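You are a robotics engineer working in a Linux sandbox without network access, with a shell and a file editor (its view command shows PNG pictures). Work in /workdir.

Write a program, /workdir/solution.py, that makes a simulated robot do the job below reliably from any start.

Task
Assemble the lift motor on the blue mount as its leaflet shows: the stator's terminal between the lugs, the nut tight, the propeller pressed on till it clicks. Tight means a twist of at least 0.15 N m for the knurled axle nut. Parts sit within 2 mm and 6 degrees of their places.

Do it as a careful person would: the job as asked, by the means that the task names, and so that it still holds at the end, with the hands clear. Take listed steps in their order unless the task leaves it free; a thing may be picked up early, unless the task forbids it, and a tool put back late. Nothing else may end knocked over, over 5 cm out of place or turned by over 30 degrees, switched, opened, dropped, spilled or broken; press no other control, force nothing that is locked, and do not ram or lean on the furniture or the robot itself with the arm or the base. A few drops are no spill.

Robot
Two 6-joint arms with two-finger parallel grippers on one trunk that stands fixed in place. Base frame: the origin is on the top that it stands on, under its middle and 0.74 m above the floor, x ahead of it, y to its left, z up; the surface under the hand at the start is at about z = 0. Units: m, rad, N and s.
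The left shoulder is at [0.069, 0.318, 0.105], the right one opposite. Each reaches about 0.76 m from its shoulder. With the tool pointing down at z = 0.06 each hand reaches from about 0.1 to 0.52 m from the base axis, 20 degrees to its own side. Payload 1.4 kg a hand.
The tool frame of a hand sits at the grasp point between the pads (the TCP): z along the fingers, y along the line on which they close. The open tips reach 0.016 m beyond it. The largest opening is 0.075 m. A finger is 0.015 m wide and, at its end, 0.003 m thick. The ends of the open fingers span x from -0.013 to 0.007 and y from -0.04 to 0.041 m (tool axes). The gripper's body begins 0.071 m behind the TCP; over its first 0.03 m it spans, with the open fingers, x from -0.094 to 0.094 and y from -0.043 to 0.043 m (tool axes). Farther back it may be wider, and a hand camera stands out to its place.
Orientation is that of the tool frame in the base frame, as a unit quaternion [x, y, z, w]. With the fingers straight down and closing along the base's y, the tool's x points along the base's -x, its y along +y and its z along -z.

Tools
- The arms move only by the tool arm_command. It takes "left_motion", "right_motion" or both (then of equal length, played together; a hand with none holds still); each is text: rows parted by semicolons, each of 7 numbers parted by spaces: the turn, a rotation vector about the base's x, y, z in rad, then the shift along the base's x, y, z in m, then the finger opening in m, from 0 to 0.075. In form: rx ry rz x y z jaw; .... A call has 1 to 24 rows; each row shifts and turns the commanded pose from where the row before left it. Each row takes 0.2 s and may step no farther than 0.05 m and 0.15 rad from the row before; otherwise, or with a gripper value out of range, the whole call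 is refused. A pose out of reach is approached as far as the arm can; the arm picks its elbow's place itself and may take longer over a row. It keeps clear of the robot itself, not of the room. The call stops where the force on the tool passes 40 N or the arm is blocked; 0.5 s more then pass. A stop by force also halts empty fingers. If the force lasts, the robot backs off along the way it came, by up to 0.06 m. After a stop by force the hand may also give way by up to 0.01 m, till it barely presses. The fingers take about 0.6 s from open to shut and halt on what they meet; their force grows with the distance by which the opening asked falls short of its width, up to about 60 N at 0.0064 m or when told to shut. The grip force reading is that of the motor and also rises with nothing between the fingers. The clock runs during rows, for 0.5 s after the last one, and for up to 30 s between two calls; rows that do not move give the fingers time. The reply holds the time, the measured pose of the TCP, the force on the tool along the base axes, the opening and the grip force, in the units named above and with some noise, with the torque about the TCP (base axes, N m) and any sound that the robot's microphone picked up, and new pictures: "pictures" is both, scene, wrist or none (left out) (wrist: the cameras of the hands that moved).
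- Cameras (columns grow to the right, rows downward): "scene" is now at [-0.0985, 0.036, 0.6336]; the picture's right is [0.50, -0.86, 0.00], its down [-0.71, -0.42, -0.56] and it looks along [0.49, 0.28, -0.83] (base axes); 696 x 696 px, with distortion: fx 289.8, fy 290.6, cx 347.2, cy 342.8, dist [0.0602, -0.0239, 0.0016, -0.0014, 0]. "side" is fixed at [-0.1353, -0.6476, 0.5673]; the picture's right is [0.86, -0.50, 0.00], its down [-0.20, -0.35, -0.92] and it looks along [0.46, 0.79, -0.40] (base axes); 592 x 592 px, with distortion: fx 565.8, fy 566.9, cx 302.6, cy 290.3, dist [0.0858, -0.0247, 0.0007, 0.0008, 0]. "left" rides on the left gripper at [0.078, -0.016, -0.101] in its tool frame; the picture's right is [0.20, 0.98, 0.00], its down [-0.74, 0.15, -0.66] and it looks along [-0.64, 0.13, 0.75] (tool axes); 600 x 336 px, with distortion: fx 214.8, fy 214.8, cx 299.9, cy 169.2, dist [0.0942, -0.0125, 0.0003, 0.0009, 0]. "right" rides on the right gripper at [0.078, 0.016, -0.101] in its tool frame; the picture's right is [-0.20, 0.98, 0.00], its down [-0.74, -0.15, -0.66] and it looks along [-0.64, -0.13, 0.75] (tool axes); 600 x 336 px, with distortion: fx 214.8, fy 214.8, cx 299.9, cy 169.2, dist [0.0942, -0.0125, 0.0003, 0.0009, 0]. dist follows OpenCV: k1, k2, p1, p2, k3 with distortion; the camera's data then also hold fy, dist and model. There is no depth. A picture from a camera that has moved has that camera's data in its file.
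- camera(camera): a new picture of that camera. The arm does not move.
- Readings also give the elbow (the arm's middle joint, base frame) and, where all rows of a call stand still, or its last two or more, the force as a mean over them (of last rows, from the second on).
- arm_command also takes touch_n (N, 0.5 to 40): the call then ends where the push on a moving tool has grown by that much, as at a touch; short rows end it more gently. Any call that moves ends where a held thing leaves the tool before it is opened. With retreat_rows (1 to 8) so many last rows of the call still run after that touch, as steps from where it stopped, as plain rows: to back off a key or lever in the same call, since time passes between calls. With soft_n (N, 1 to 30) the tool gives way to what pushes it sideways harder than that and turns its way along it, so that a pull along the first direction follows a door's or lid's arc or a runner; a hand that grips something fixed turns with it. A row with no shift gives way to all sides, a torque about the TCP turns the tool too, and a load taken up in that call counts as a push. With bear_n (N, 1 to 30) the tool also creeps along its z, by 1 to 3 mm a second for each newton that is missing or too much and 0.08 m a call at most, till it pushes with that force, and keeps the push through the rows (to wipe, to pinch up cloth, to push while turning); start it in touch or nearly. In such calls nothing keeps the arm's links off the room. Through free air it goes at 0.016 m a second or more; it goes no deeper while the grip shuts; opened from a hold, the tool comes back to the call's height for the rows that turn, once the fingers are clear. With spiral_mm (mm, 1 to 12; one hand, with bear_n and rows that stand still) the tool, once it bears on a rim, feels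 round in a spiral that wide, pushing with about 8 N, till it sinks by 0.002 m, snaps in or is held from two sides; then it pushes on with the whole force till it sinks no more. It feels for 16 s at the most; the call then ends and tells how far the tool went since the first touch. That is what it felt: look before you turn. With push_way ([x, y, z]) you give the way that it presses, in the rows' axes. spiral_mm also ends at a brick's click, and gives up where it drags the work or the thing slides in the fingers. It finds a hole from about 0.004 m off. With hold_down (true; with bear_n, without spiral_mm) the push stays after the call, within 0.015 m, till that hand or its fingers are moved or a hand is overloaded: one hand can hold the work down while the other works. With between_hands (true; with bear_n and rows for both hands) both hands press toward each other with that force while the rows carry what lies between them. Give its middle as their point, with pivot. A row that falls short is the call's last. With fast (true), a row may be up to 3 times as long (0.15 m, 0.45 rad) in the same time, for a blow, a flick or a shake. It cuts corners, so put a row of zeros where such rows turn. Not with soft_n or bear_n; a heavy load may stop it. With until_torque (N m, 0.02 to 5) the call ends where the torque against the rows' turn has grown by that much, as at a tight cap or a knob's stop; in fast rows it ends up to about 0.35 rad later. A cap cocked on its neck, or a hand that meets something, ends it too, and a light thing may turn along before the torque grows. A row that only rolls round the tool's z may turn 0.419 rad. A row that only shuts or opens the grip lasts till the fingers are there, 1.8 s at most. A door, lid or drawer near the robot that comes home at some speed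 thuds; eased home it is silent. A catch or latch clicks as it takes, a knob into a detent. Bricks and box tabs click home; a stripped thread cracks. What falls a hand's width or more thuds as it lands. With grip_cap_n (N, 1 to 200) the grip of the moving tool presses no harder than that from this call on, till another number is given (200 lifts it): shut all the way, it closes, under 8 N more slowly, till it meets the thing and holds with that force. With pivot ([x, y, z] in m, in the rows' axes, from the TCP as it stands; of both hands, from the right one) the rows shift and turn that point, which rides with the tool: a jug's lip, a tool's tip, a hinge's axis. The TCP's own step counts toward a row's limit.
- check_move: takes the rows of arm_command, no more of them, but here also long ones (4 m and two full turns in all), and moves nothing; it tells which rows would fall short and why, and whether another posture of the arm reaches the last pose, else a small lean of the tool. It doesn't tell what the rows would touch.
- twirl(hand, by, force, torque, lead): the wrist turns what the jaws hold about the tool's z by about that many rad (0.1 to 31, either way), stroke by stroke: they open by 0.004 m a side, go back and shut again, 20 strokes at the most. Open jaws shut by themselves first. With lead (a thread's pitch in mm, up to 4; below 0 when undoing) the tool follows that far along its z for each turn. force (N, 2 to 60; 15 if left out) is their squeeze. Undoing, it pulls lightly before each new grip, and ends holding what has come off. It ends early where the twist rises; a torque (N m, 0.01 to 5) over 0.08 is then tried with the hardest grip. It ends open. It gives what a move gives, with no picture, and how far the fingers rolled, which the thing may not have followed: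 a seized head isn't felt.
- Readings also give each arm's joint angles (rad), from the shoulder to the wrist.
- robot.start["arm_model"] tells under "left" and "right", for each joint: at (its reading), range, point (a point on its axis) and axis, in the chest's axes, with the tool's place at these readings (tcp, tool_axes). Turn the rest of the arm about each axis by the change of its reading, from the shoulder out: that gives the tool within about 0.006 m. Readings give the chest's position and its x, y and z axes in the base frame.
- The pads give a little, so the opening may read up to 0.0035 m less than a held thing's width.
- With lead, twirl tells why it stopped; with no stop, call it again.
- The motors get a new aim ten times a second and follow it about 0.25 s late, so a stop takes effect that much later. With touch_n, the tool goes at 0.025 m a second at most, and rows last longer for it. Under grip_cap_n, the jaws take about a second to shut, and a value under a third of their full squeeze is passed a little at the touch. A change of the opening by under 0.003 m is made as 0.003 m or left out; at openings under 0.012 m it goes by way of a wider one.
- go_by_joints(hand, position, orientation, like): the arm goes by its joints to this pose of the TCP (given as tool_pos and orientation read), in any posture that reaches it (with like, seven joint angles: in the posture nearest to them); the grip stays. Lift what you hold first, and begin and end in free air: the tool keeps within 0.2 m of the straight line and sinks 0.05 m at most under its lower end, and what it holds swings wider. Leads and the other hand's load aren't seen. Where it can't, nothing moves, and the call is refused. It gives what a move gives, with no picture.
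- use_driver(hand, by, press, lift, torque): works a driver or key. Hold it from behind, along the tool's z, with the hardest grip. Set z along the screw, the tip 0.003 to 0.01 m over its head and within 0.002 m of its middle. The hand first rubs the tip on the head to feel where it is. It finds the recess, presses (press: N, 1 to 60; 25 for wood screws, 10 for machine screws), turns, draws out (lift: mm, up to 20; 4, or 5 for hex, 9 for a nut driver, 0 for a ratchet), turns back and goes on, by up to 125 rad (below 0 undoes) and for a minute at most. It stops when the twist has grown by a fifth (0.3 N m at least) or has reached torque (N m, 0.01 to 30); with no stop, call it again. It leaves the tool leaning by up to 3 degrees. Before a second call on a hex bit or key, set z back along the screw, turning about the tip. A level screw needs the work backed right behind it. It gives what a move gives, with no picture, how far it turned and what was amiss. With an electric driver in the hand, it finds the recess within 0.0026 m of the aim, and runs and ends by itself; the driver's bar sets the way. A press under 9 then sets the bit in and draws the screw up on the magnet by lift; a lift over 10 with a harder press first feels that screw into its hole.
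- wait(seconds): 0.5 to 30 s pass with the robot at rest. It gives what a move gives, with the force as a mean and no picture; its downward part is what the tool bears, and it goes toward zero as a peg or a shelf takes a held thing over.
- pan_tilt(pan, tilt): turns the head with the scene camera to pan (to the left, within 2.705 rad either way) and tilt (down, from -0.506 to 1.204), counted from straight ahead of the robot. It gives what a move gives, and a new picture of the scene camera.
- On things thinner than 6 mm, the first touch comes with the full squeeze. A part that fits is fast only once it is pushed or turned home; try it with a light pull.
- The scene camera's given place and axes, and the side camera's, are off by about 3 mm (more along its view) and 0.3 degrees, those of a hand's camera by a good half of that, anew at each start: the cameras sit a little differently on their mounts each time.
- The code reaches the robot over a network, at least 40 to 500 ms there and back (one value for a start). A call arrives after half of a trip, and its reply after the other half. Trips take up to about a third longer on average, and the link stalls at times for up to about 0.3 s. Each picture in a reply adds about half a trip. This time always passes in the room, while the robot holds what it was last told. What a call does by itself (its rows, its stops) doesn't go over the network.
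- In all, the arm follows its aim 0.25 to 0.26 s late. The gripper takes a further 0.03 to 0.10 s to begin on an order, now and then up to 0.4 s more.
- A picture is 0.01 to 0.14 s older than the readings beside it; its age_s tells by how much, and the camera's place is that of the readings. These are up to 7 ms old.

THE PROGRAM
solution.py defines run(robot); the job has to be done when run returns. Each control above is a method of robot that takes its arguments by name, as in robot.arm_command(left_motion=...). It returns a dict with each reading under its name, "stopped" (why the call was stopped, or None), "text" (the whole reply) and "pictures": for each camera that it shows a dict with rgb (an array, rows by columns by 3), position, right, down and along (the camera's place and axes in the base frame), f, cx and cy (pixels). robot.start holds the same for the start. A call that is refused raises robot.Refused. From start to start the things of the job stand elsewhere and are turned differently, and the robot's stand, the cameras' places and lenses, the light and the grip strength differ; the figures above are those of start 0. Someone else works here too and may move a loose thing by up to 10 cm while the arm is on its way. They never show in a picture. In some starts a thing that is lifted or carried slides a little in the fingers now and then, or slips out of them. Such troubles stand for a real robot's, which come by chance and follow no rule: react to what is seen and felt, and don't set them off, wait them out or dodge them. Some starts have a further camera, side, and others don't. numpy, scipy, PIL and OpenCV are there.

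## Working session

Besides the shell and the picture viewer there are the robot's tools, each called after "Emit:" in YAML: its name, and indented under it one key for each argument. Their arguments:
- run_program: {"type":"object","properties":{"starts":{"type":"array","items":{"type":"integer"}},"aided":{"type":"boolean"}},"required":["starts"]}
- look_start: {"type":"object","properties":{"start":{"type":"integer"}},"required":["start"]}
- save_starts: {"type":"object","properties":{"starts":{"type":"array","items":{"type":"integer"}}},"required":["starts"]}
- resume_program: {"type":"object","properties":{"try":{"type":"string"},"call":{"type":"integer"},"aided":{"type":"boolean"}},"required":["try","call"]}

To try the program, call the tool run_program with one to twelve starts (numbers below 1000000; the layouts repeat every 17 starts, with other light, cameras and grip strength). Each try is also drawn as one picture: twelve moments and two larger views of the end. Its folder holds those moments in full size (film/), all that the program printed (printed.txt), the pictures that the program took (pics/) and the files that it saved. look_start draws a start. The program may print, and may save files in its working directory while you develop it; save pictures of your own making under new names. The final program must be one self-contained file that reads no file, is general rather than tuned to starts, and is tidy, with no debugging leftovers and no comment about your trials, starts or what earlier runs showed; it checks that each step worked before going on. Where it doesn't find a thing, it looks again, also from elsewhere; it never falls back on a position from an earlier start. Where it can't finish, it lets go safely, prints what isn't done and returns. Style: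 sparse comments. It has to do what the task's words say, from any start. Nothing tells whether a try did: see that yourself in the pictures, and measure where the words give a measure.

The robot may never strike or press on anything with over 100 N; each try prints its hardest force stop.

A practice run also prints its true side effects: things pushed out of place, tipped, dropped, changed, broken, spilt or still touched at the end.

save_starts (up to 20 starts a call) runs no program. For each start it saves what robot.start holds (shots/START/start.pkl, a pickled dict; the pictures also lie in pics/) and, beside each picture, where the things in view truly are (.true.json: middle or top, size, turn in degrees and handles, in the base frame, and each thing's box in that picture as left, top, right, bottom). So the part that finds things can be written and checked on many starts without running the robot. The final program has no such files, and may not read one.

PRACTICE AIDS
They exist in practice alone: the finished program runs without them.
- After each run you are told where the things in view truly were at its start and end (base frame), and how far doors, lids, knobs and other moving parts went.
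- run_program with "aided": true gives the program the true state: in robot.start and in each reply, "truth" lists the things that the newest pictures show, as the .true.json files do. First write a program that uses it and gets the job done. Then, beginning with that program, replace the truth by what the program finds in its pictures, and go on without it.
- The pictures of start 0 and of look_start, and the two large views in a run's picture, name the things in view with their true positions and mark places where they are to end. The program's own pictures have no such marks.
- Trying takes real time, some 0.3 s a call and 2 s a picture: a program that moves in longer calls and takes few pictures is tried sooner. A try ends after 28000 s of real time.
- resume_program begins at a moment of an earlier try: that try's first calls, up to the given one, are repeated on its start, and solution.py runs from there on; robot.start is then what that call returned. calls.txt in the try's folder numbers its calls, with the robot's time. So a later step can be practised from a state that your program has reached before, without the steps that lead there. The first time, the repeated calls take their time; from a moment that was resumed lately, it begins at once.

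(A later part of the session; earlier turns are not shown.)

```bash
cd /workdir/dev; cat p8_job.py
```

```text
class Job:
    PARKED = {"left": 0.95, "right": -0.35}

    def __init__(self, robot):
        self.robot = robot
        self.arms = self.left, self.right = Arm(robot, "left"), Arm(robot, "right")
        reach = np.min([norm(BENCH - arm.base[:2], axis=-1) for arm in self.arms], 0)
        self.allowed = (reach > 0.08) & (reach < 0.56) & (BENCH[..., 0] > 0.03)
        self.arm, self.mount = self.left, None
        self.done, self.things, self.pegs = [], {}, []
        self.bench, self.before, self.fallen = np.full((*BENCH.shape[:2], 3), np.nan, np.float32), {}, set()
        self.held = self.taken = self.heading = self.last_seen = None
        self.clicked = self.felt = False
        self.tries, self.random = 0, np.random.default_rng(0)

    @property
    def step(self):
        return STEPS[len(self.done)]

    @property
    def stack_top(self):
        return max([Mount.TIP] + [step.top for step in self.done])

    @property
    def unsure(self):
        """Whether only a touch can tell how deep the held part sits in the fingers."""
        return self.step.shape.plain and not self.felt

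    # Moving

    def check_hold(self):
        if self.held and self.arm.gap < 2 * self.step.shape.radius - 0.007:
            self.last_seen, self.held = self.held.moved(*self.arm.pose()), None
            self.fallen.add(self.step.shape)
            raise Mishap("it slipped out of the fingers")

    def move(self, arm, p, R, **options):
        smooth = arm.move(p, R, **options)
        self.check_hold()
        if norm(arm.pose()[0] - p) > (0.03 if smooth else 0.012) and options.get("rest", 1):
            raise Mishap(f"something held up the {arm.side} arm")

    def foot(self):
        """The middle of the held part's underside, in tool axes."""
        return self.held.top - self.held.axis * self.step.shape.height

    def cruising_height(self, arm):
        if self.held and arm is self.arm:
            return self.stack_top + 0.016 + max(self.foot()[2], 0.014)
        return self.stack_top + 0.045

    def rise(self, arm):
        p, R = arm.pose()
        if p[2] < self.cruising_height(arm) - 0.007:
            self.move(arm, np.r_[p[:2], self.cruising_height(arm)], R, step=0.015)

    def travel(self, arm, p, R):
        """Up, across and down."""
        height = self.cruising_height(arm)
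        if norm((arm.pose()[0] - p)[:2]) > 0.02:
            self.rise(arm)
            if p[2] < height - 0.007:
                self.move(arm, np.r_[p[:2], height], R)
        self.move(arm, p, R, rest=2)

    def park(self, arm, angle=None):
        angle = self.PARKED[arm.side] if angle is None else angle
        if arm is self.left:
            # A wall stands to the left of the work.
            room = max(self.robot.start["left_tool_pos"][1], self.mount.centre[1] + 0.42 if self.mount else 0)
            angle = min(angle, np.arcsin(np.clip((room - arm.base[1]) / 0.27, 0, 1)))
        p = arm.base + flat(angle) * 0.27 + UP * 0.15
        if norm(arm.pose()[0] - p) > 0.03:
            self.travel(arm, p, attitude(angle, 0.08))

    def use(self, arm):
        self.park(self.right if arm is self.left else self.left)
        self.arm = arm
        if not arm.sightings:
            self.calibrate(arm)

    def planner(self, arm, target):
        obstacles = list(self.pegs)
        for shape in {step.shape for step in STEPS[len(self.done) + 1:]}:
            for place in self.things.get(shape, []):
                obstacles += footprint(shape, place)
        obstacles = [one for one in obstacles if norm(one[:2] - target.top[:2]) > 0.015]
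        return Planner(arm, self.mount, self.done, obstacles, lambda: 0.4 * self.tries * self.random.random())

    # Looking

    def hide_stack(self, view):
        ring = flat(np.linspace(0, 6, 16))
        for step in self.done:
            rim = self.mount.centre + ring * (step.shape.radius + 0.002)
            view.hide(np.r_[rim + UP * step.seat, rim + UP * step.top])
        return view

    def scene(self):
        view = View(self.robot.camera(camera="scene")["pictures"]["scene"])
        cube = np.array([(x, y, z) for x in (-1, 1) for y in (-1, 1) for z in (-1, 1)]) * 0.028
        for arm in self.arms:
            p, R, _, joints = arm.chain.links(arm.q)
            view.hide(p + hand_points(arm.gap) @ R.T)
            for one, other in zip(joints, joints[1:]):
                view.hide(np.r_[one + cube, other + cube])
        self.bench = bench_colours(self.hide_stack(view), self.bench)
        for step in STEPS[len(self.done) + 1:]:
            places = [place for score, place in spot(view, step.shape, self.allowed) if score > step.score]
            if places:
                self.things[step.shape] = places
        return view

    def overviews(self):
        """Pictures of the bench, each with less in the way or from somewhere else."""
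        yield self.scene()
        for arm in self.arms:
            self.park(arm)
        yield self.scene()
        self.park(self.left, -0.6)
        yield self.scene()
        self.park(self.left)
        for pan in (-0.2, 0.45):
            self.robot.pan_tilt(pan=pan, tilt=1.0)
            yield self.scene()
        for arm, angles in ((self.left, (0.9, 0.1, -0.7)), (self.right, (0.9, 0.2))):
            for angle in angles:
                self.park(self.right if arm is self.left else self.left)
                self.park(arm, angle)
                yield self.hide_stack(arm.look())

    def find_mount(self):
        best = 0.55
        for count, view in enumerate(self.overviews()):
            score, mount = spot_mount(view, self.allowed)
            note("mount", score, mount and mount.centre, mount and mount.yaw)
            if score > best:
                best, self.mount = score, mount
            if best > 0.78 or self.mount and count > 1:
                self.allowed &= norm(BENCH - self.mount.centre[:2], axis=-1) < 0.42
                return
        raise Trouble("the blue mount isn't in sight")

    def calibrate(self, arm):
        """Learn the arm's errors from views of the mount."""
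        outward, views = arm.outward(self.mount.centre), []
        arm.jaw = OPEN
        for roll, pitch in ((0, 0.05), (1.2, 0.1), (-1.2, 0.1), (0, 0.3), (0.6, 0.15), (-0.6, 0.15)):
            p = self.mount.centre + flat(outward + roll) * 0.015 + UP * (self.stack_top + 0.052)
            self.travel(arm, p, attitude(outward + roll, pitch))
            views.append(arm.look())
            if len(views) < 4:
                continue
            seat_camera(arm, views)
            arm.sightings, arm.errors = [], np.zeros(12)
            for view in views:
                doubt = (0.005, 0.02) if arm.sightings else (0.015, 0.08)
                if self.mount.track(arm.mask(view), *doubt):
                    arm.learn(view, self.mount.tip, view.weight)
            note("cal", arm.side, [v.support for v in views], arm.errors, arm.lens_shift)
            if len(arm.sightings) >= 4:
                return
        if len(arm.sightings) < 2:
            arm.sightings = []
            raise Mishap(f"the {arm.side} hand's camera doesn't make out the mount")

    def sight(self):
        """A hand view whose pose is measured against the mount."""
        view = self.arm.look()
        if not (self.mount.track(view, 0.004, 0.015) or self.mount.track(self.arm.mask(view), 0.01, 0.05)):
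            raise Mishap("the mount isn't in sight")
        return view

    def by_reach(self, point):
        able = [arm for arm in self.arms if norm(self.mount.centre - arm.base) < 0.49]
        if not able:
            raise Trouble("the mount is out of reach")
        return sorted(able, key=lambda arm: norm(point - arm.base))

    def hover(self, guess, rolls):
        """A hand view of a place from a safe height, or None if it is out of reach."""
        arm = self.by_reach(guess.top)[0]
        pose = self.planner(arm, guess).vantage(guess.top, self.stack_top + 0.045, rolls)
        if pose is None:
            return None
        self.use(arm)
        arm.jaw = OPEN
        self.travel(arm, *pose)
        return self.hide_stack(arm.look())

    def rolled(self, view):
        """Two more views of the same place, with the wrist rolled either way."""
        for roll in (0.8, -0.8):
            q = np.r_[view.q[:5], np.clip(view.q[5] + roll, -1.9, 1.9)]
            self.arm.follow(np.linspace(self.arm.q, q, 13)[1:], rest=2)
            yield self.hide_stack(self.arm.look())

    def inspect(self, guess):
        """Look for the part round a place."""
        step = self.step
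        for rolls in (ROLLS[::2], np.array([1.0, 1.4]), np.array([-1.0, -1.4])):
            view = self.hover(guess, rolls)
            if view is None:
                continue
            near = self.allowed & (norm(BENCH - guess.top[:2], axis=-1) < 0.16)
            for score, place in spot(view, step.shape, near)[:3]:
                found, share = step.shape.fit(view, place, [0.01, 0.01, 0.006], step.shape.tilt, 12)
                note("inspect", score, share, found.top, found.way, true(step.shape, found))
                if score > step.score - 0.1 and share > step.share * 0.8:
                    break
            else:
                return None
            if step.shape is NUT:
                return self.triangulate(view, found)
            if step.shape is not STATOR or found.way is not None:
                return found
            guess = found
        return None

    def triangulate(self, view, found):
        """The nut's outline hardly tells its distance: cross several lines of sight."""
        lines = [(view.t, found.top)]
        for other in self.rolled(view):
            seen, share = NUT.fit(other, found, [0.01, 0.01, 0.003], NUT.tilt, 14)
            if share > self.step.share * 0.8:
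                lines.append((other.t, seen.top))
        if len(lines) < 2:
            return None
        across = [np.eye(3) - np.outer(top - eye, top - eye) / norm(top - eye) ** 2 for eye, top in lines]
        top = np.linalg.solve(sum(across), sum(part @ eye for part, (eye, _) in zip(across, lines)))
        note("tri", len(lines), top)
        return Place(top) if norm(top - found.top) < 0.022 else None

    def guesses(self):
        """Where the part may be: the likely places of each overview, and the doubtful ones last."""
        step, doubtful, last = self.step, [], self.last_seen
        if step.shape in self.fallen:
            for arm in self.arms:
                self.park(arm)
        elif last:
            yield last
        for view in self.overviews():
            if step.shape in self.fallen:
                near = last.top if last else self.mount.centre
                yield from spot_changes(self.before[step.shape], self.bench, step.shape, near, self.allowed)
                yield from [last] if last else []
            for score, place in spot(view, step.shape, self.allowed):
                if score > step.score:
                    yield place
                elif score > step.score - 0.14:
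                    doubtful.append((score, place))
        yield from [place for _, place in sorted(doubtful, key=lambda pair: -pair[0])[:8]]

    def find(self):
        tried = []
        for guess in self.guesses():
            if all(norm((guess.top - top)[:2]) > 0.02 for top in tried):
                tried.append(guess.top)
                if self.step.shape in self.fallen:
                    guess = self.stand_up(guess)
                found = guess and self.inspect(guess)
                if found:
                    return found
        raise Mishap("it isn't in sight")

    def over_axle(self, place):
        return norm((place.top - self.mount.centre)[:2]) < 0.006

    def on_axle(self, view, guess):
        """The part as it sits on the axle, or None."""
        shape, best = self.step.shape, (None, self.step.share * 0.6)
        if self.step.top < Mount.TIP:
            rim = self.mount.centre + flat(np.linspace(0, 6, 12)) * 0.0045
            view.hide(np.r_[rim + UP * self.step.top, rim + UP * Mount.TIP])
        for rise in (0, 0.008, 0.018):
            top = self.mount.centre + UP * (guess.top[2] + rise)
            found, share = shape.fit(view, Place(top, UP, guess.way), [0.0003, 0.0003, 0.005], 0.01, 4)
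            note("axle", share, found.top - self.mount.centre, found.way, true(shape, found))
            if share > best[1] + 0.1 * bool(best[0]) and norm((found.top - top)[:2]) < 0.002:
                best = (found, share)
        return best[0]

    def measure(self, guess, reach):
        """The part under the open hand, and the TCP as the same picture has it."""
        step, shape, arm = self.step, self.step.shape, self.arm
        if self.over_axle(guess):
            view = self.sight()
            found = self.on_axle(view, guess)
            if found is None:
                raise Mishap("it isn't on the axle")
            return found, arm.tool(view)[0]
        view = arm.look()
        found, share = shape.fit(view, guess, [0.01, 0.01, 0.0003 if shape is NUT else 0.008], shape.tilt, reach)
        note("measure", share, found.top, found.axis[:2], found.way, true(shape, found))
        if share < step.share:
            raise Mishap("it isn't where it was")
        return found, arm.pose(view.q)[0]

    def regard(self, view):
        """Bring the held part's place in the fingers up to date."""
        self.check_hold()
        shape, (p, R) = self.step.shape, self.arm.tool(view)
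        guess, fits = self.held.moved(p, R), []
        spreads = ([0.002, 0.001, 0.0001 if self.felt else 0.0007], [0.005, 0.002, 0.005])
        if shape.plain:
            spreads = ([0.001, 0.0002 if shape is SPACER else 0.001, 0.0001], [0.001, 0.0005, 0.005])
        for spread, tilt, reach in zip(spreads, (0.01 if shape.plain else 0.02, 0.15), (3, 14)):
            fits.append(shape.fit(view, guess, R @ np.diag(spread) ** 2 @ R.T, tilt, reach))
        slid = fits[1][1] > fits[0][1] + 0.2 and norm(fits[1][0].top - fits[0][0].top) > 0.0015
        note(" held", fits[0][1], fits[0][0].within(p, R).top, fits[0][0].within(p, R).axis[:2], fits[1][1], fits[1][0].within(p, R).top, "SLID" * int(slid))
        found, share = fits[int(slid)]
        if share > 0.15:
            self.held = found.within(p, R)
            self.felt &= not slid
        if shape is BEARING:
            self.arm.middle = self.held.top[1]

    # Handling

    def settle(self, found, R, lift, slack, reach=8):
        """Set the open fingers `lift` above their hold on the part. Returns its place, the TCP and the miss."""
        step, arm, miss = self.step, self.arm, UP
        for count in range(8):
            found, p = self.measure(found, 8 if count else reach)
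            self.last_seen = found
            last, miss, ease = miss, step.grasp(found, R) + found.axis * lift - p, min(count, 5)
            note(" miss", miss)
            low, high = (-0.008, 0.008) if lift else (-0.002 - step.depth * ease / 20, 0.002 + ease / 3000)
< truncated lines 331-383 >
...lf):
        arm, found = self.arm, self.last_seen
        if self.step.shape in (BEARING, SPACER):
            # Pulled straight off its peg, it can take the light board along.
            arm.wiggle(0.012)
        p, R = arm.pose()
        if self.step.shape is PROPELLER and not self.over_axle(found):
            # A blade may lie under the mount's flange.
            offset = (found.top - self.mount.centre) * [1, 1, 0]
            away = offset - found.way * np.clip(offset @ found.way, -0.14, 0.14)
            if norm(away) < 0.06:
                p = p + UP * 0.006
                self.move(arm, p, R, step=0.004)
                p = p + away * (0.068 / norm(away) - 1)
                self.move(arm, p, R, step=0.01)
        self.move(arm, p + UP * 0.02, R, step=0.007, rest=0)

    def upright(self):
        """The tool's axes that hold the part upright and turned as the leaflet shows."""
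        R = attitude(self.heading, 0)
        R = tilted(R @ self.held.axis).T @ R
        return R if self.held.way is None else rot(UP * self.misturn(R @ self.held.way)) @ R

    def misturn(self, way):
        return wrap(self.mount.yaw + np.pi - bearing_of(way), np.pi if self.step.shape is PROPELLER else 2 * np.pi)

    def gauge(self):
        """The held part's foot from the mount's middle, and how far the arm's own figure for it is off."""
        view = self.sight()
        self.regard(view)
        p, R = self.arm.tool(view)
        foot = p + R @ self.foot()
        note(" foot", view.support, foot - self.mount.centre, (R @ self.held.axis)[:2], true(self.step.shape, Place(foot)))
        return foot - self.mount.centre, foot - self.foot_point()

    def foot_point(self):
        p, R = self.arm.pose()
        return p + R @ self.foot()

    def carry(self, foot, **options):
        R = self.upright()
        self.move(self.arm, self.mount.centre + foot - R @ self.foot(), R, rest=2, **options)

    def aim(self, height, slack, aside=0.0):
        """Bring the held part over the axle, allowing for the arc on which the shoulder will lower it."""
        arm, fine = self.arm, slack < 0.001
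        for count in range(9):
            foot, error = self.gauge()
            miss = UP * height + arm.pose()[1][:, 1] * aside - foot
            miss[2] *= not -0.0055 < miss[2] < 0.0045
            arc = arm.levers(self.foot_point())[:, 1]
            miss += fine * (arc / arc[2] - UP) * (foot[2] + miss[2] - self.step.entry)
            askew = norm(rotvec(self.upright() @ arm.pose()[1].T) * [1, 1, 1.7 * (self.held.way is not None)])
            if fine and askew > 0.06 and count < 3 or norm(miss[:2]) > 0.006 or abs(miss[2]) > 0.01:
                self.carry(foot + miss - error, step=0.01)
            elif norm(miss) > slack * (1 + count / 10):
                arm.nudge(self.foot_point(), miss)
            else:
                return error
        raise Mishap("it doesn't come to rest over the axle")

    def sink(self, level, depth):
        """Lower the held part by the shoulder alone, till it is `depth` below `level` or stands on something."""
        arm = self.arm
        start, height = arm.q, self.foot_point()[2]
        for target in level - np.arange(0.003, depth + 0.012, 0.004):
            goal = arm.q.copy()
            goal[1] = start[1] + (target - height) / arm.levers(self.foot_point())[2, 1]
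            arm.follow(np.linspace(arm.q, goal, 3)[1:], free=False)
            note(" enter", self.foot_point() - self.mount.centre - UP * level, arm.reading("ft_force") / 1000)
            if not level - depth < self.foot_point()[2] < target + 0.009:
                return

    def enter(self, error):
        """Lower the part onto its guide. Tells whether that took it."""
        step, arm, start = self.step, self.arm, self.arm.q
        enough = 0.012 if self.unsure else min(0.006, 0.7 * (step.entry - step.release))
        self.sink(step.entry - error[2], enough)
        depth = step.entry - self.gauge()[0][2]
        if depth > enough * 0.7 and not self.unsure:
            return True
        if step.entry == Mount.TIP or self.tries:
            # It stands on the axle's end, which tells how far from the camera it really is.
            ray = self.held.top - arm.lens_t - arm.lens_shift
            self.held.top += ray * (depth - 0.0007) / (arm.pose()[1] @ ray)[2]
            self.felt = True
        arm.follow([start], rest=2, free=False)
        return False

    def place(self):
        step, arm = self.step, self.arm
        R, clear, arm.heard = self.upright(), self.stack_top + 0.016, ""
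        self.travel(arm, self.mount.centre + UP * clear - R @ self.foot(), R)
        error = self.gauge()[1]
        for count in range(5):
            if self.unsure:
                self.enter(self.aim(step.entry + 0.013, 0.0015, aside=0.004))
            elif not count and step.entry < self.stack_top:
                error = self.aim(clear, 0.003)
            if not count:
                self.carry(UP * (step.entry + 0.0075) - error, step=0.008)
            error = self.aim(step.entry + 0.007, 0.0007)
            if not self.unsure and self.enter(error):
                break
        else:
            raise Mishap("it doesn't go onto the axle")
        for extra in (0, 0.005, 0.01):
            if self.foot_point()[2] + error[2] < step.release + 0.002:
                break
            self.carry(UP * (step.release - extra) - error, step=0.006, free=False)
            note(" lower", self.foot_point() + error - self.mount.centre, arm.reading("ft_force") / 1000)
        if step.shape is PROPELLER:
            self.click()
        self.let_go()

    def click(self):
        arm = self.arm
        for force in (14, 20, 26, 32):
            arm.press(self.foot_point(), force)
            note(" press", self.foot_point() - self.mount.centre, arm.reading("ft_force") / 1000, arm.heard)
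            self.check_hold()
            self.clicked = "snap" in arm.heard or "click" in arm.heard
            if self.clicked:
                return
        arm.relax()
        raise Mishap("it doesn't click")

    def release(self):
        arm, opening = self.arm, 2 * self.step.shape.radius + 0.014
        arm.relax()
        arm.grip(opening)
        if arm.gap < opening - 0.005:
            # The fingers press on something round them: ease off, or it would hold the hand.
            arm.grip(arm.gap - 0.003)

    def let_go(self):
        self.last_seen, self.held = self.held.moved(*self.arm.pose()), None
        self.release()
        p, R = self.arm.pose()
        self.move(self.arm, np.r_[p[:2], max(self.stack_top, self.last_seen.top[2]) + 0.04], R, step=0.012)

    def put_back(self):
        """Set the held part down where it was taken, or beside its peg."""
        taken, self.heading = self.taken
        foot = taken.top - UP * self.step.shape.height
        if self.step.shape in (BEARING, SPACER):
            foot += flat(bearing_of(self.mount.centre - foot)) * 0.025
        R = attitude(self.heading, 0)
        R = tilted(R @ self.held.axis).T @ R
        self.travel(self.arm, foot + UP * 0.008 - R @ self.foot(), R)
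        self.sink(foot[2], 0.02)
        self.let_go()

    def turn_over(self, middle, axis, way):
        """Take a part that has tipped over, turn it toward upright and set it down. Returns roughly where."""
        step, arm = self.step, self.arm
        self.scene()
        plan = self.planner(arm, Place(middle)).overturn(step, middle, axis, way, free_room(self.bench))
        if plan is None:
            raise Mishap("it lies out of reach")
        (p, R), (spot, turned) = plan
        arm.jaw = step.opening
        self.travel(arm, p - R[:, 2] * 0.015 + UP * 0.022, R)
        arm.move(p, R, step=0.008, rest=2, free=False)
        note("reach", arm.pose()[0] - p, (arm.look(), true(step.shape, Place(middle)))[1], middle)
        arm.relax()
        arm.grip(0)
        note("grip", arm.gap)
        if not self.grips():
            raise Mishap("the fingers didn't close on it")
        self.move(arm, p + UP * 0.025, R, step=0.008, rest=0)
        height = self.cruising_height(arm) + max(step.shape.radius - 0.015, 0)
        self.move(arm, np.r_[p[:2], height], attitude(heading_of(R), 0.1))
        self.move(arm, np.r_[spot[:2], height], attitude(heading_of(turned), 0))
        self.move(arm, spot + UP * 0.035, turned)
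        self.last_seen = Place(spot)
        note("carried", arm.gap, (arm.look(), true(step.shape, Place(spot)))[1])
        if not self.grips():
            raise Mishap("it slipped out of the fingers")
        arm.move(spot - UP * 0.007, turned, step=0.006, rest=2, free=False)
        note("down", arm.pose()[0] - spot, arm.reading("ft_force") / 1000)
        self.release()
        self.move(arm, spot + UP * 0.045, turned, step=0.012)
        return self.last_seen

    def stand_up(self, guess):
        """Look at a part that may have tipped over, and turn it till it stands. Returns where, or None."""
        shape = self.step.shape
        for _ in range(7):
            view = self.hover(guess, ROLLS[3:-3:2])
            if view is None:
                return None
            score, middle, axis = how_it_lies([view, *self.rolled(view)], shape, guess.top)
            note("lies", score, middle, np.degrees(np.arccos(np.clip(axis[2], -1, 1))), np.degrees(bearing_of(axis)), true(shape, Place(middle)))
            if score < self.step.likeness:
                return None
            if shape in REVERSIBLE and axis[2] < 0:
                axis = -axis
            moved, guess = norm((middle - guess.top)[:2]), Place(middle + UP * shape.height / 2)
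            if moved < 0.024:
                if axis[2] > 0.96:
                    return guess
                blades = spot(view, shape, norm(BENCH - middle[:2], axis=-1) < 0.03)
                guess = self.turn_over(middle, axis, blades[0][1].way if blades else None)
        raise Mishap("it doesn't stay upright")

    def tighten(self, nut):
        """Screw the nut down stroke by stroke, until it has stood the twist twice in a row."""
        step, arm, swing, stops = self.step, self.left, 1.1, 0
        self.use(arm)
        R = attitude(arm.outward(nut.top) + swing, 0)
        nut = self.straddle(nut, R)[0]
        for _ in range(32):
            low = nut.top[2] < step.top + 0.003
            arm.grip(0)
            if not self.grips():
                raise Mishap("the fingers didn't close on it")
            p, turned = arm.pose()
            arm.move(p - UP * 0.0005, rot(-2 * swing * UP) @ turned, twist=0.04 if low else 0.13, free=False,
                     until_torque=0.22)
            stops = stops + 1 if low and "torque" in str(arm.reply["stopped"]) else 0
            note("stroke", nut.top - self.mount.centre, arm.q[5], arm.reading("moment")[2], arm.reading("ft_force") / 1000, stops)
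            self.release()
            if stops > 1:
                return self.rise(arm)
            self.move(arm, p, R, rest=2)
            nut = self.settle(nut, R, 0, 0.003)[0]
        raise Mishap("it doesn't come tight")

    def examine(self):
        """The part on the axle, or None if it isn't there."""
        step, seen = self.step, self.last_seen
        if not seen or norm((seen.top - self.mount.centre)[:2]) > 0.012:
            return None
        arm, sighted = self.arm, False
        above = self.mount.centre + UP * max(self.cruising_height(arm), step.top + 0.04)
        for count, roll in enumerate((0, 0, 0.8, -0.8)):
            if count or norm((arm.pose()[0] - above)[:2]) > 0.02:
                heading = arm.outward(above) + roll
                self.travel(arm, above - flat(arm.outward(above)) * 0.01 * count, attitude(heading, 0.1))
            with suppress(Mishap):
                found, sighted = self.on_axle(self.sight(), Place(UP * step.top, UP, seen.way)), True
                if found:
                    return found
        if not sighted:
            raise Mishap("the mount isn't in sight")
        return None

    def fit(self):
        """Work on the present step, from wherever it was left, until the part is seen in its place."""
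        step = self.step
        if self.held and self.tries % 3 == 2:
            self.put_back()
        for _ in range(3):
            if not self.held:
                found = self.examine()
                if found and step.shape is NUT and found.top[2] < step.release + NUT.height + 0.002:
                    return self.tighten(found)
                if found and (self.clicked if step.shape is PROPELLER else found.top[2] < step.top + 0.003):
                    if found.way is None or abs(self.misturn(found.way)) < 0.08:
                        return
                self.take(found or self.find())
                if self.clicked:
                    self.carry(self.foot_point() - self.mount.centre, free=False)
                    self.let_go()
                    continue
                self.lift()
            self.place()
        raise Mishap("it doesn't sit in its place")

    def recover(self):
        self.arm.relax()
        with suppress(Mishap):
            self.check_hold()
        if not self.held and self.arm.gap < self.step.opening - 0.004:
            self.arm.grip(self.step.opening)
        self.rise(self.arm)

    def assemble(self):
        self.find_mount()
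        for arm in self.by_reach(self.mount.centre):
            with suppress(Mishap):
                self.use(arm)
        for step in STEPS:
            self.last_seen = None
            self.before.setdefault(step.shape, self.bench)
            for self.tries in range(10):
                try:
                    note("==", step.shape.name, self.tries)
                    if self.tries > 2:
                        self.fallen.add(step.shape)
                    if self.tries:
                        self.recover()
                    self.fit()
                    break
                except Mishap as mishap:
                    note("MISHAP", mishap)
                    reason = mishap
            else:
                raise Trouble(f"{step.shape.name}: {reason}")
            self.done.append(step)

    def withdraw(self):
        """Leave the hands empty and clear of the work."""
        with suppress(Mishap, self.robot.Refused):
            if self.held:
                self.put_back()
        for arm in self.arms:
            with suppress(Mishap, self.robot.Refused):
                if self.held and arm is self.arm:
                    self.let_go()
                self.park(arm)


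def run(robot):
    robot = Spy(robot)  # debug
    job = Job(robot)
    JOB[:] = [job]  # debug
    try:
        job.assemble()
        print("The lift motor is assembled.")
    except (Trouble, Mishap, robot.Refused) as trouble:
        print(f"Not done: {', '.join(step.shape.name for step in STEPS[len(job.done):])} ({trouble}).")
    finally:  # debug
        dump(robot)  # debug
    job.withdraw()
```

```bash
cd /workdir/dev; sed -n 318,388p p8_job.py; cat p5_part.py
```

```text
            self.arm.middle = self.held.top[1]

    # Handling

    def settle(self, found, R, lift, slack, reach=8):
        """Set the open fingers `lift` above their hold on the part. Returns its place, the TCP and the miss."""
        step, arm, miss = self.step, self.arm, UP
        for count in range(8):
            found, p = self.measure(found, 8 if count else reach)
            self.last_seen = found
            last, miss, ease = miss, step.grasp(found, R) + found.axis * lift - p, min(count, 5)
            note(" miss", miss)
            low, high = (-0.008, 0.008) if lift else (-0.002 - step.depth * ease / 20, 0.002 + ease / 3000)
            if norm(miss[:2]) < slack * (1 + ease / 4) and low < miss[2] < high:
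                return found, p, miss
            if norm(miss - last) < 0.3 * norm(last) and miss[2] < 0.001 and not self.over_axle(found):
                # The fingertips stand on something.
                if miss[2] < -0.006:
                    break
                arm.nudge(arm.pose()[0], miss * [1, 1, 0] + UP * 0.004)
            elif norm(miss) > 0.007:
                self.move(arm, arm.pose()[0] + miss, R, step=0.01, rest=2)
            else:
                arm.nudge(arm.pose()[0], miss)
        self.pegs += [[*(p + R @ finger[0])[:2], 0.003, p[2] - 0.008] for finger in fingers(arm.gap)]
        raise Mishap("the fingers don't get round it")

    def straddle(self, guess, R):
        """Bring the open fingers down round the part. Returns its place, also in tool axes."""
        step, arm = self.step, self.arm
        arm.jaw, lift = step.opening, step.depth + 0.012
        self.travel(arm, step.grasp(guess, R) + guess.axis * lift, R)
        found, _, miss = self.settle(guess, R, lift, 0.003, 18)
        R = tilted(found.axis) @ tilted(guess.axis).T @ R
        self.move(arm, arm.pose()[0] + miss - found.axis * lift, R, step=0.01, rest=2)
        found, p, _ = self.settle(found, R, 0, 0.0015)
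        return found, found.within(p, arm.pose()[1])

    def grips(self):
        return abs(self.arm.gap - 2 * self.step.shape.radius + 0.0015) < 0.0027

    def take(self, found):
        step, shape = self.step, self.step.shape
        self.last_seen = found
        for arm in self.by_reach(found.top):
            plan = self.planner(arm, found).transfer(step, found)
            if plan:
                break
        else:
            raise Mishap("neither hand reaches it")
        self.use(arm)
        R, self.heading = plan
        found, held = self.straddle(found, R)
        arm.grip(0)
        note("grip", arm.gap)
        if not self.grips():
            raise Mishap("the fingers didn't close on it")
        held.top[1] = arm.middle
        self.held, self.felt = held, self.over_axle(found)
        if not self.over_axle(found):
            self.taken = found, heading_of(R)
        if shape in (BEARING, SPACER):
            self.pegs.append([*found.top[:2], 0.007, 0.024])
        self.regard(arm.look())

    def lift(self):
        arm, found = self.arm, self.last_seen
        if self.step.shape in (BEARING, SPACER):
            # Pulled straight off its peg, it can take the light board along.
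            arm.wiggle(0.012)
        p, R = arm.pose()


class Place:
    """Where a part is: the middle of its top, its axis, and the way its terminal or blades point."""

    def __init__(self, top, axis=UP, way=None):
        self.top, self.axis, self.way = top, axis, way

    def moved(self, p, R):
        return Place(p + R @ self.top, R @ self.axis, None if self.way is None else R @ self.way)

    def within(self, p, R):
        return self.moved(-R.T @ p, R.T)


def around(axis, angles):
    """Directions square to a nearly upright axis, by their bearings."""
    return flat(angles) @ tilted(axis).T


class Shape:
    """A turned part, known by the circles on which a colour ends.

    A circle is (colour, radius, depth below the top, +1 if the colour lies inside it or -1,
    and the arc that shows, in degrees from the side that faces the camera).
    tilt: how far it may lean where it lies. plain: its outline is too weak to tell its distance.
    """

    def __init__(self, name, radius, height, contrast, circles, tilt=0.01, plain=False):
        self.name, self.radius, self.height, self.contrast, self.circles = name, radius, height, contrast, circles
        self.tilt, self.plain = tilt, plain

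    def edges(self, eye, top, axis):
        near = np.cross(np.cross(axis, eye - top), axis)
        near /= norm(near)
        for colour, radius, depth, sign, (first, last) in self.circles:
            angles = np.radians(np.linspace(first, last, max(3, int((last - first) * (radius + 0.004) * 7))))
            angles = np.r_[angles, -angles]
            ways = np.outer(np.cos(angles), near) + np.outer(np.sin(angles), np.cross(axis, near))
            yield colour, ways * radius - axis * depth, np.cross(axis, ways), ways * sign

    def align(self, view, top, axis, reach):
        """The place, across the line of sight, where the circles match best."""
        shifts = np.stack(np.meshgrid(*[np.arange(-reach, reach + 1)] * 2), -1).reshape(-1, 1, 2)
        score, count = 0, 0
        for colour, points, tangents, outwards in self.edges(view.t, top, axis):
            uv, across = normals(view, top + points[::2], tangents[::2], outwards[::2])
            fall = contrast(tint(view, colour), uv - 1.5 * across + shifts, uv + 1.5 * across + shifts)
            score, count = score + np.arcsinh(fall / self.contrast).sum(1), count + len(uv)
        ray = view.rays(view.project(top) + shifts[score.argmax()])[0]
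        return view.t + ray * ((top - view.t) @ axis) / (ray @ axis)

    def direction(self, view, top, axis, guess):
        return None

    def fit(self, view, guess, spread, tilt, reach):
        """The part's place and the share of its circles seen, from a guess good to `spread` and `tilt`."""
        top, axis = guess.top, guess.axis
        sides = np.linalg.svd(axis[None])[2][1:]
        scale = np.linalg.cholesky(spread) if np.ndim(spread) == 2 else np.diag(spread)
        x = np.r_[np.linalg.solve(scale, self.align(view, top, axis, reach) - top), 0, 0, 0]
        for reach in (3, 2, 1.5):
            turn, rows, count = rot(x[3:5] @ sides), [], 0
            for colour, points, tangents, outwards in self.edges(view.t, top + scale @ x[:3], turn @ axis):
                uv, across = normals(view, top + scale @ x[:3] + points, tangents, outwards)
                found, fall = seek_edges(tint(view, colour), uv, across, reach)
                shown = view.shows(uv)
                rows.append(np.c_[points @ turn, found, across][shown & (fall > self.contrast / 2)])
                count += shown.sum()
            rows = np.concatenate(rows)

            def residuals(x):
                uv = view.project(top + scale @ x[:3] + rows[:, :3] @ rot(x[3:5] @ sides).T)
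                return ((uv - rows[:, 3:5]) * rows[:, 5:]).sum(1) + x[5]

            x, information, r = refine(residuals, x, np.zeros(6), [1, 1, 1, tilt, tilt, 0.2], reach / 2.5)
        view.debug = (rows, r, information, x)
        top, axis = top + scale @ x[:3], rot(x[3:5] @ sides) @ axis
        angle = self.direction(view, top, axis, None if guess.way is None else bearing_of(tilted(axis).T @ guess.way))
        place = Place(top, axis, None if angle is None else around(axis, angle))
        return place, (np.abs(r) < 0.6).sum() / max(count, 12)


class Stator(Shape):
    ANGLES = np.radians(np.arange(0, 360, 2))

    def terminal(self, view, top, axis):
        """Roughly which way the terminal points, or None if it doesn't show."""
        points = around(axis, self.ANGLES)[:, None] * np.linspace(0.031, 0.038, 4)[:, None] - axis * 0.020
        sight = view.t - top - points
        rises = np.linspace(0, 0.020, 6)[:, None, None, None]
        passes = norm(np.cross(points + sight * rises / (sight @ axis)[..., None], axis), axis=-1).min(0)
        uv = view.project(top + points)
        orange = sample(tint(view, "yellow"), uv) > 0.25 * sample(tint(view, "light"), uv) + 0.08
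        share = (orange & (passes > 0.027) & view.shows(uv)).mean(1)
        window = uniform_filter1d(share, 11, mode="wrap")
        if window.max() < 0.4:
            return None
        offsets = wrap(self.ANGLES - self.ANGLES[window.argmax()])
        return self.ANGLES[window.argmax()] + np.average(offsets, weights=share * (np.abs(offsets) < 0.3))

    def direction(self, view, top, axis, guess):
        """The bearing of the tooth that carries the terminal."""
        seen = self.terminal(view, top, axis)
        guess = guess if seen is None else seen
        if guess is None:
            return None
        points = around(axis, self.ANGLES)[:, None] * np.array([[0.022], [0.0232]]) - axis * 0.0018
        copper = sample(tint(view, "red"), view.project(top + points)).mean(1)
        copper -= uniform_filter1d(copper, 15, mode="wrap")
        facing = np.maximum(np.cos(self.ANGLES - bearing_of(view.t - top)), 0) ** 2
        return guess + wrap(np.angle((copper * facing) @ np.exp(12j * self.ANGLES)) / 12 - guess, np.pi / 6)


class Propeller(Shape):
    """Known by the dark outline of its spinner."""
    DEPTHS = np.r_[0.022 * np.linspace(0.1, 1, 30) ** 2, np.linspace(0.024, 0.034, 6)]
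    RADII = 0.0186 * (1 - (1 - np.minimum(DEPTHS / 0.022, 1)) ** 2) ** 0.6
    PROFILE = np.array([RADII, DEPTHS, np.arctan(np.gradient(RADII, DEPTHS))])

    def edges(self, eye, top, axis):
        yield from super().edges(eye, top, axis)
        near = np.cross(np.cross(axis, eye - top), axis)
        radius, depth, slope = self.PROFILE
        cosine = (radius - np.tan(slope) * ((eye - top) @ axis + depth)) / norm(near)
        keep = np.tile(np.abs(cosine) < 1, 2)
        angles = np.outer([1, -1], np.arccos(np.clip(cosine, -1, 1))).ravel()[keep, None]
        radius, depth, slope = np.tile(self.PROFILE, 2)[:, keep, None]
        ways = (np.cos(angles) * near + np.sin(angles) * np.cross(axis, near)) / norm(near)
        points, outwards = ways * radius - axis * depth, ways * np.cos(slope) + axis * np.sin(slope)
        yield "dark", points, np.cross(outwards, top + points - eye), outwards

    def direction(self, view, top, axis, guess):
        """The bearing of the blades."""
        angles = guess + np.radians(np.arange(-30, 30.1, 0.5))
        along, across = np.meshgrid(np.outer([1, -1], np.linspace(0.045, 0.125, 12)), np.linspace(-1, 1, 9))
        across = across * np.interp(np.abs(along), [0.045, 0.07, 0.13], [0.017, 0.018, 0.008])
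        points = (around(axis, angles)[:, None] * along.reshape(-1, 1)
                  + around(axis, angles + np.pi / 2)[:, None] * across.reshape(-1, 1))
        uv = view.project(top - axis * 0.028 + points)
        shown = view.shows(uv)
        dark = (shown * sample(tint(view, "dark"), uv)).sum(1) - 0.9 * 10
        dark /= shown.sum(1) + 10
        if np.ptp(dark) < 0.1:
            return guess
        return np.average(angles, weights=np.maximum(dark - dark.max() + 0.2 * np.ptp(dark), 0))


WHOLE = (5, 175)
BEARING = Shape("bearing", 0.011, 0.007, 0.12, [("red", 0.00928, 0, 1, WHOLE), ("red", 0.00583, 0.00018, -1, WHOLE)])
SPACER = Shape("spacer", 0.007, 0.010, 0.10, [("brass", 0.00665, 0, 1, (95, 175)), ("brass", 0.0064, 0.01, 1, (5, 80)),
                                              ("brass", 0.00645, 0.005, 1, (84, 90))], plain=True)
STATOR = Stator("stator", 0.025, 0.022, 0.12, [("green", 0.02014, 0.0009, 1, WHOLE), ("light", 0.0174, 0, -1, WHOLE)])
BELL = Shape("bell", 0.029, 0.028, 0.12, [("red", 0.02926, 0.005, 1, (100, 175)), ("red", 0.02914, 0.0089, 1, (5, 75)),
                                          ("red", 0.0089, 0, -1, WHOLE)], tilt=0.12)
NUT = Shape("nut", 0.013, 0.019, 0.16, [("any", 0.00385, 0, -1, WHOLE), ("any", 0.0124, 0, 1, WHOLE),
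                                        ("any", 0.0124, 0.0135, 1, (5, 70))], plain=True)
PROPELLER = Propeller("propeller", 0.019, 0.040, 0.14, [("dark", 0.0187, 0.040, 1, (5, 75))])
```

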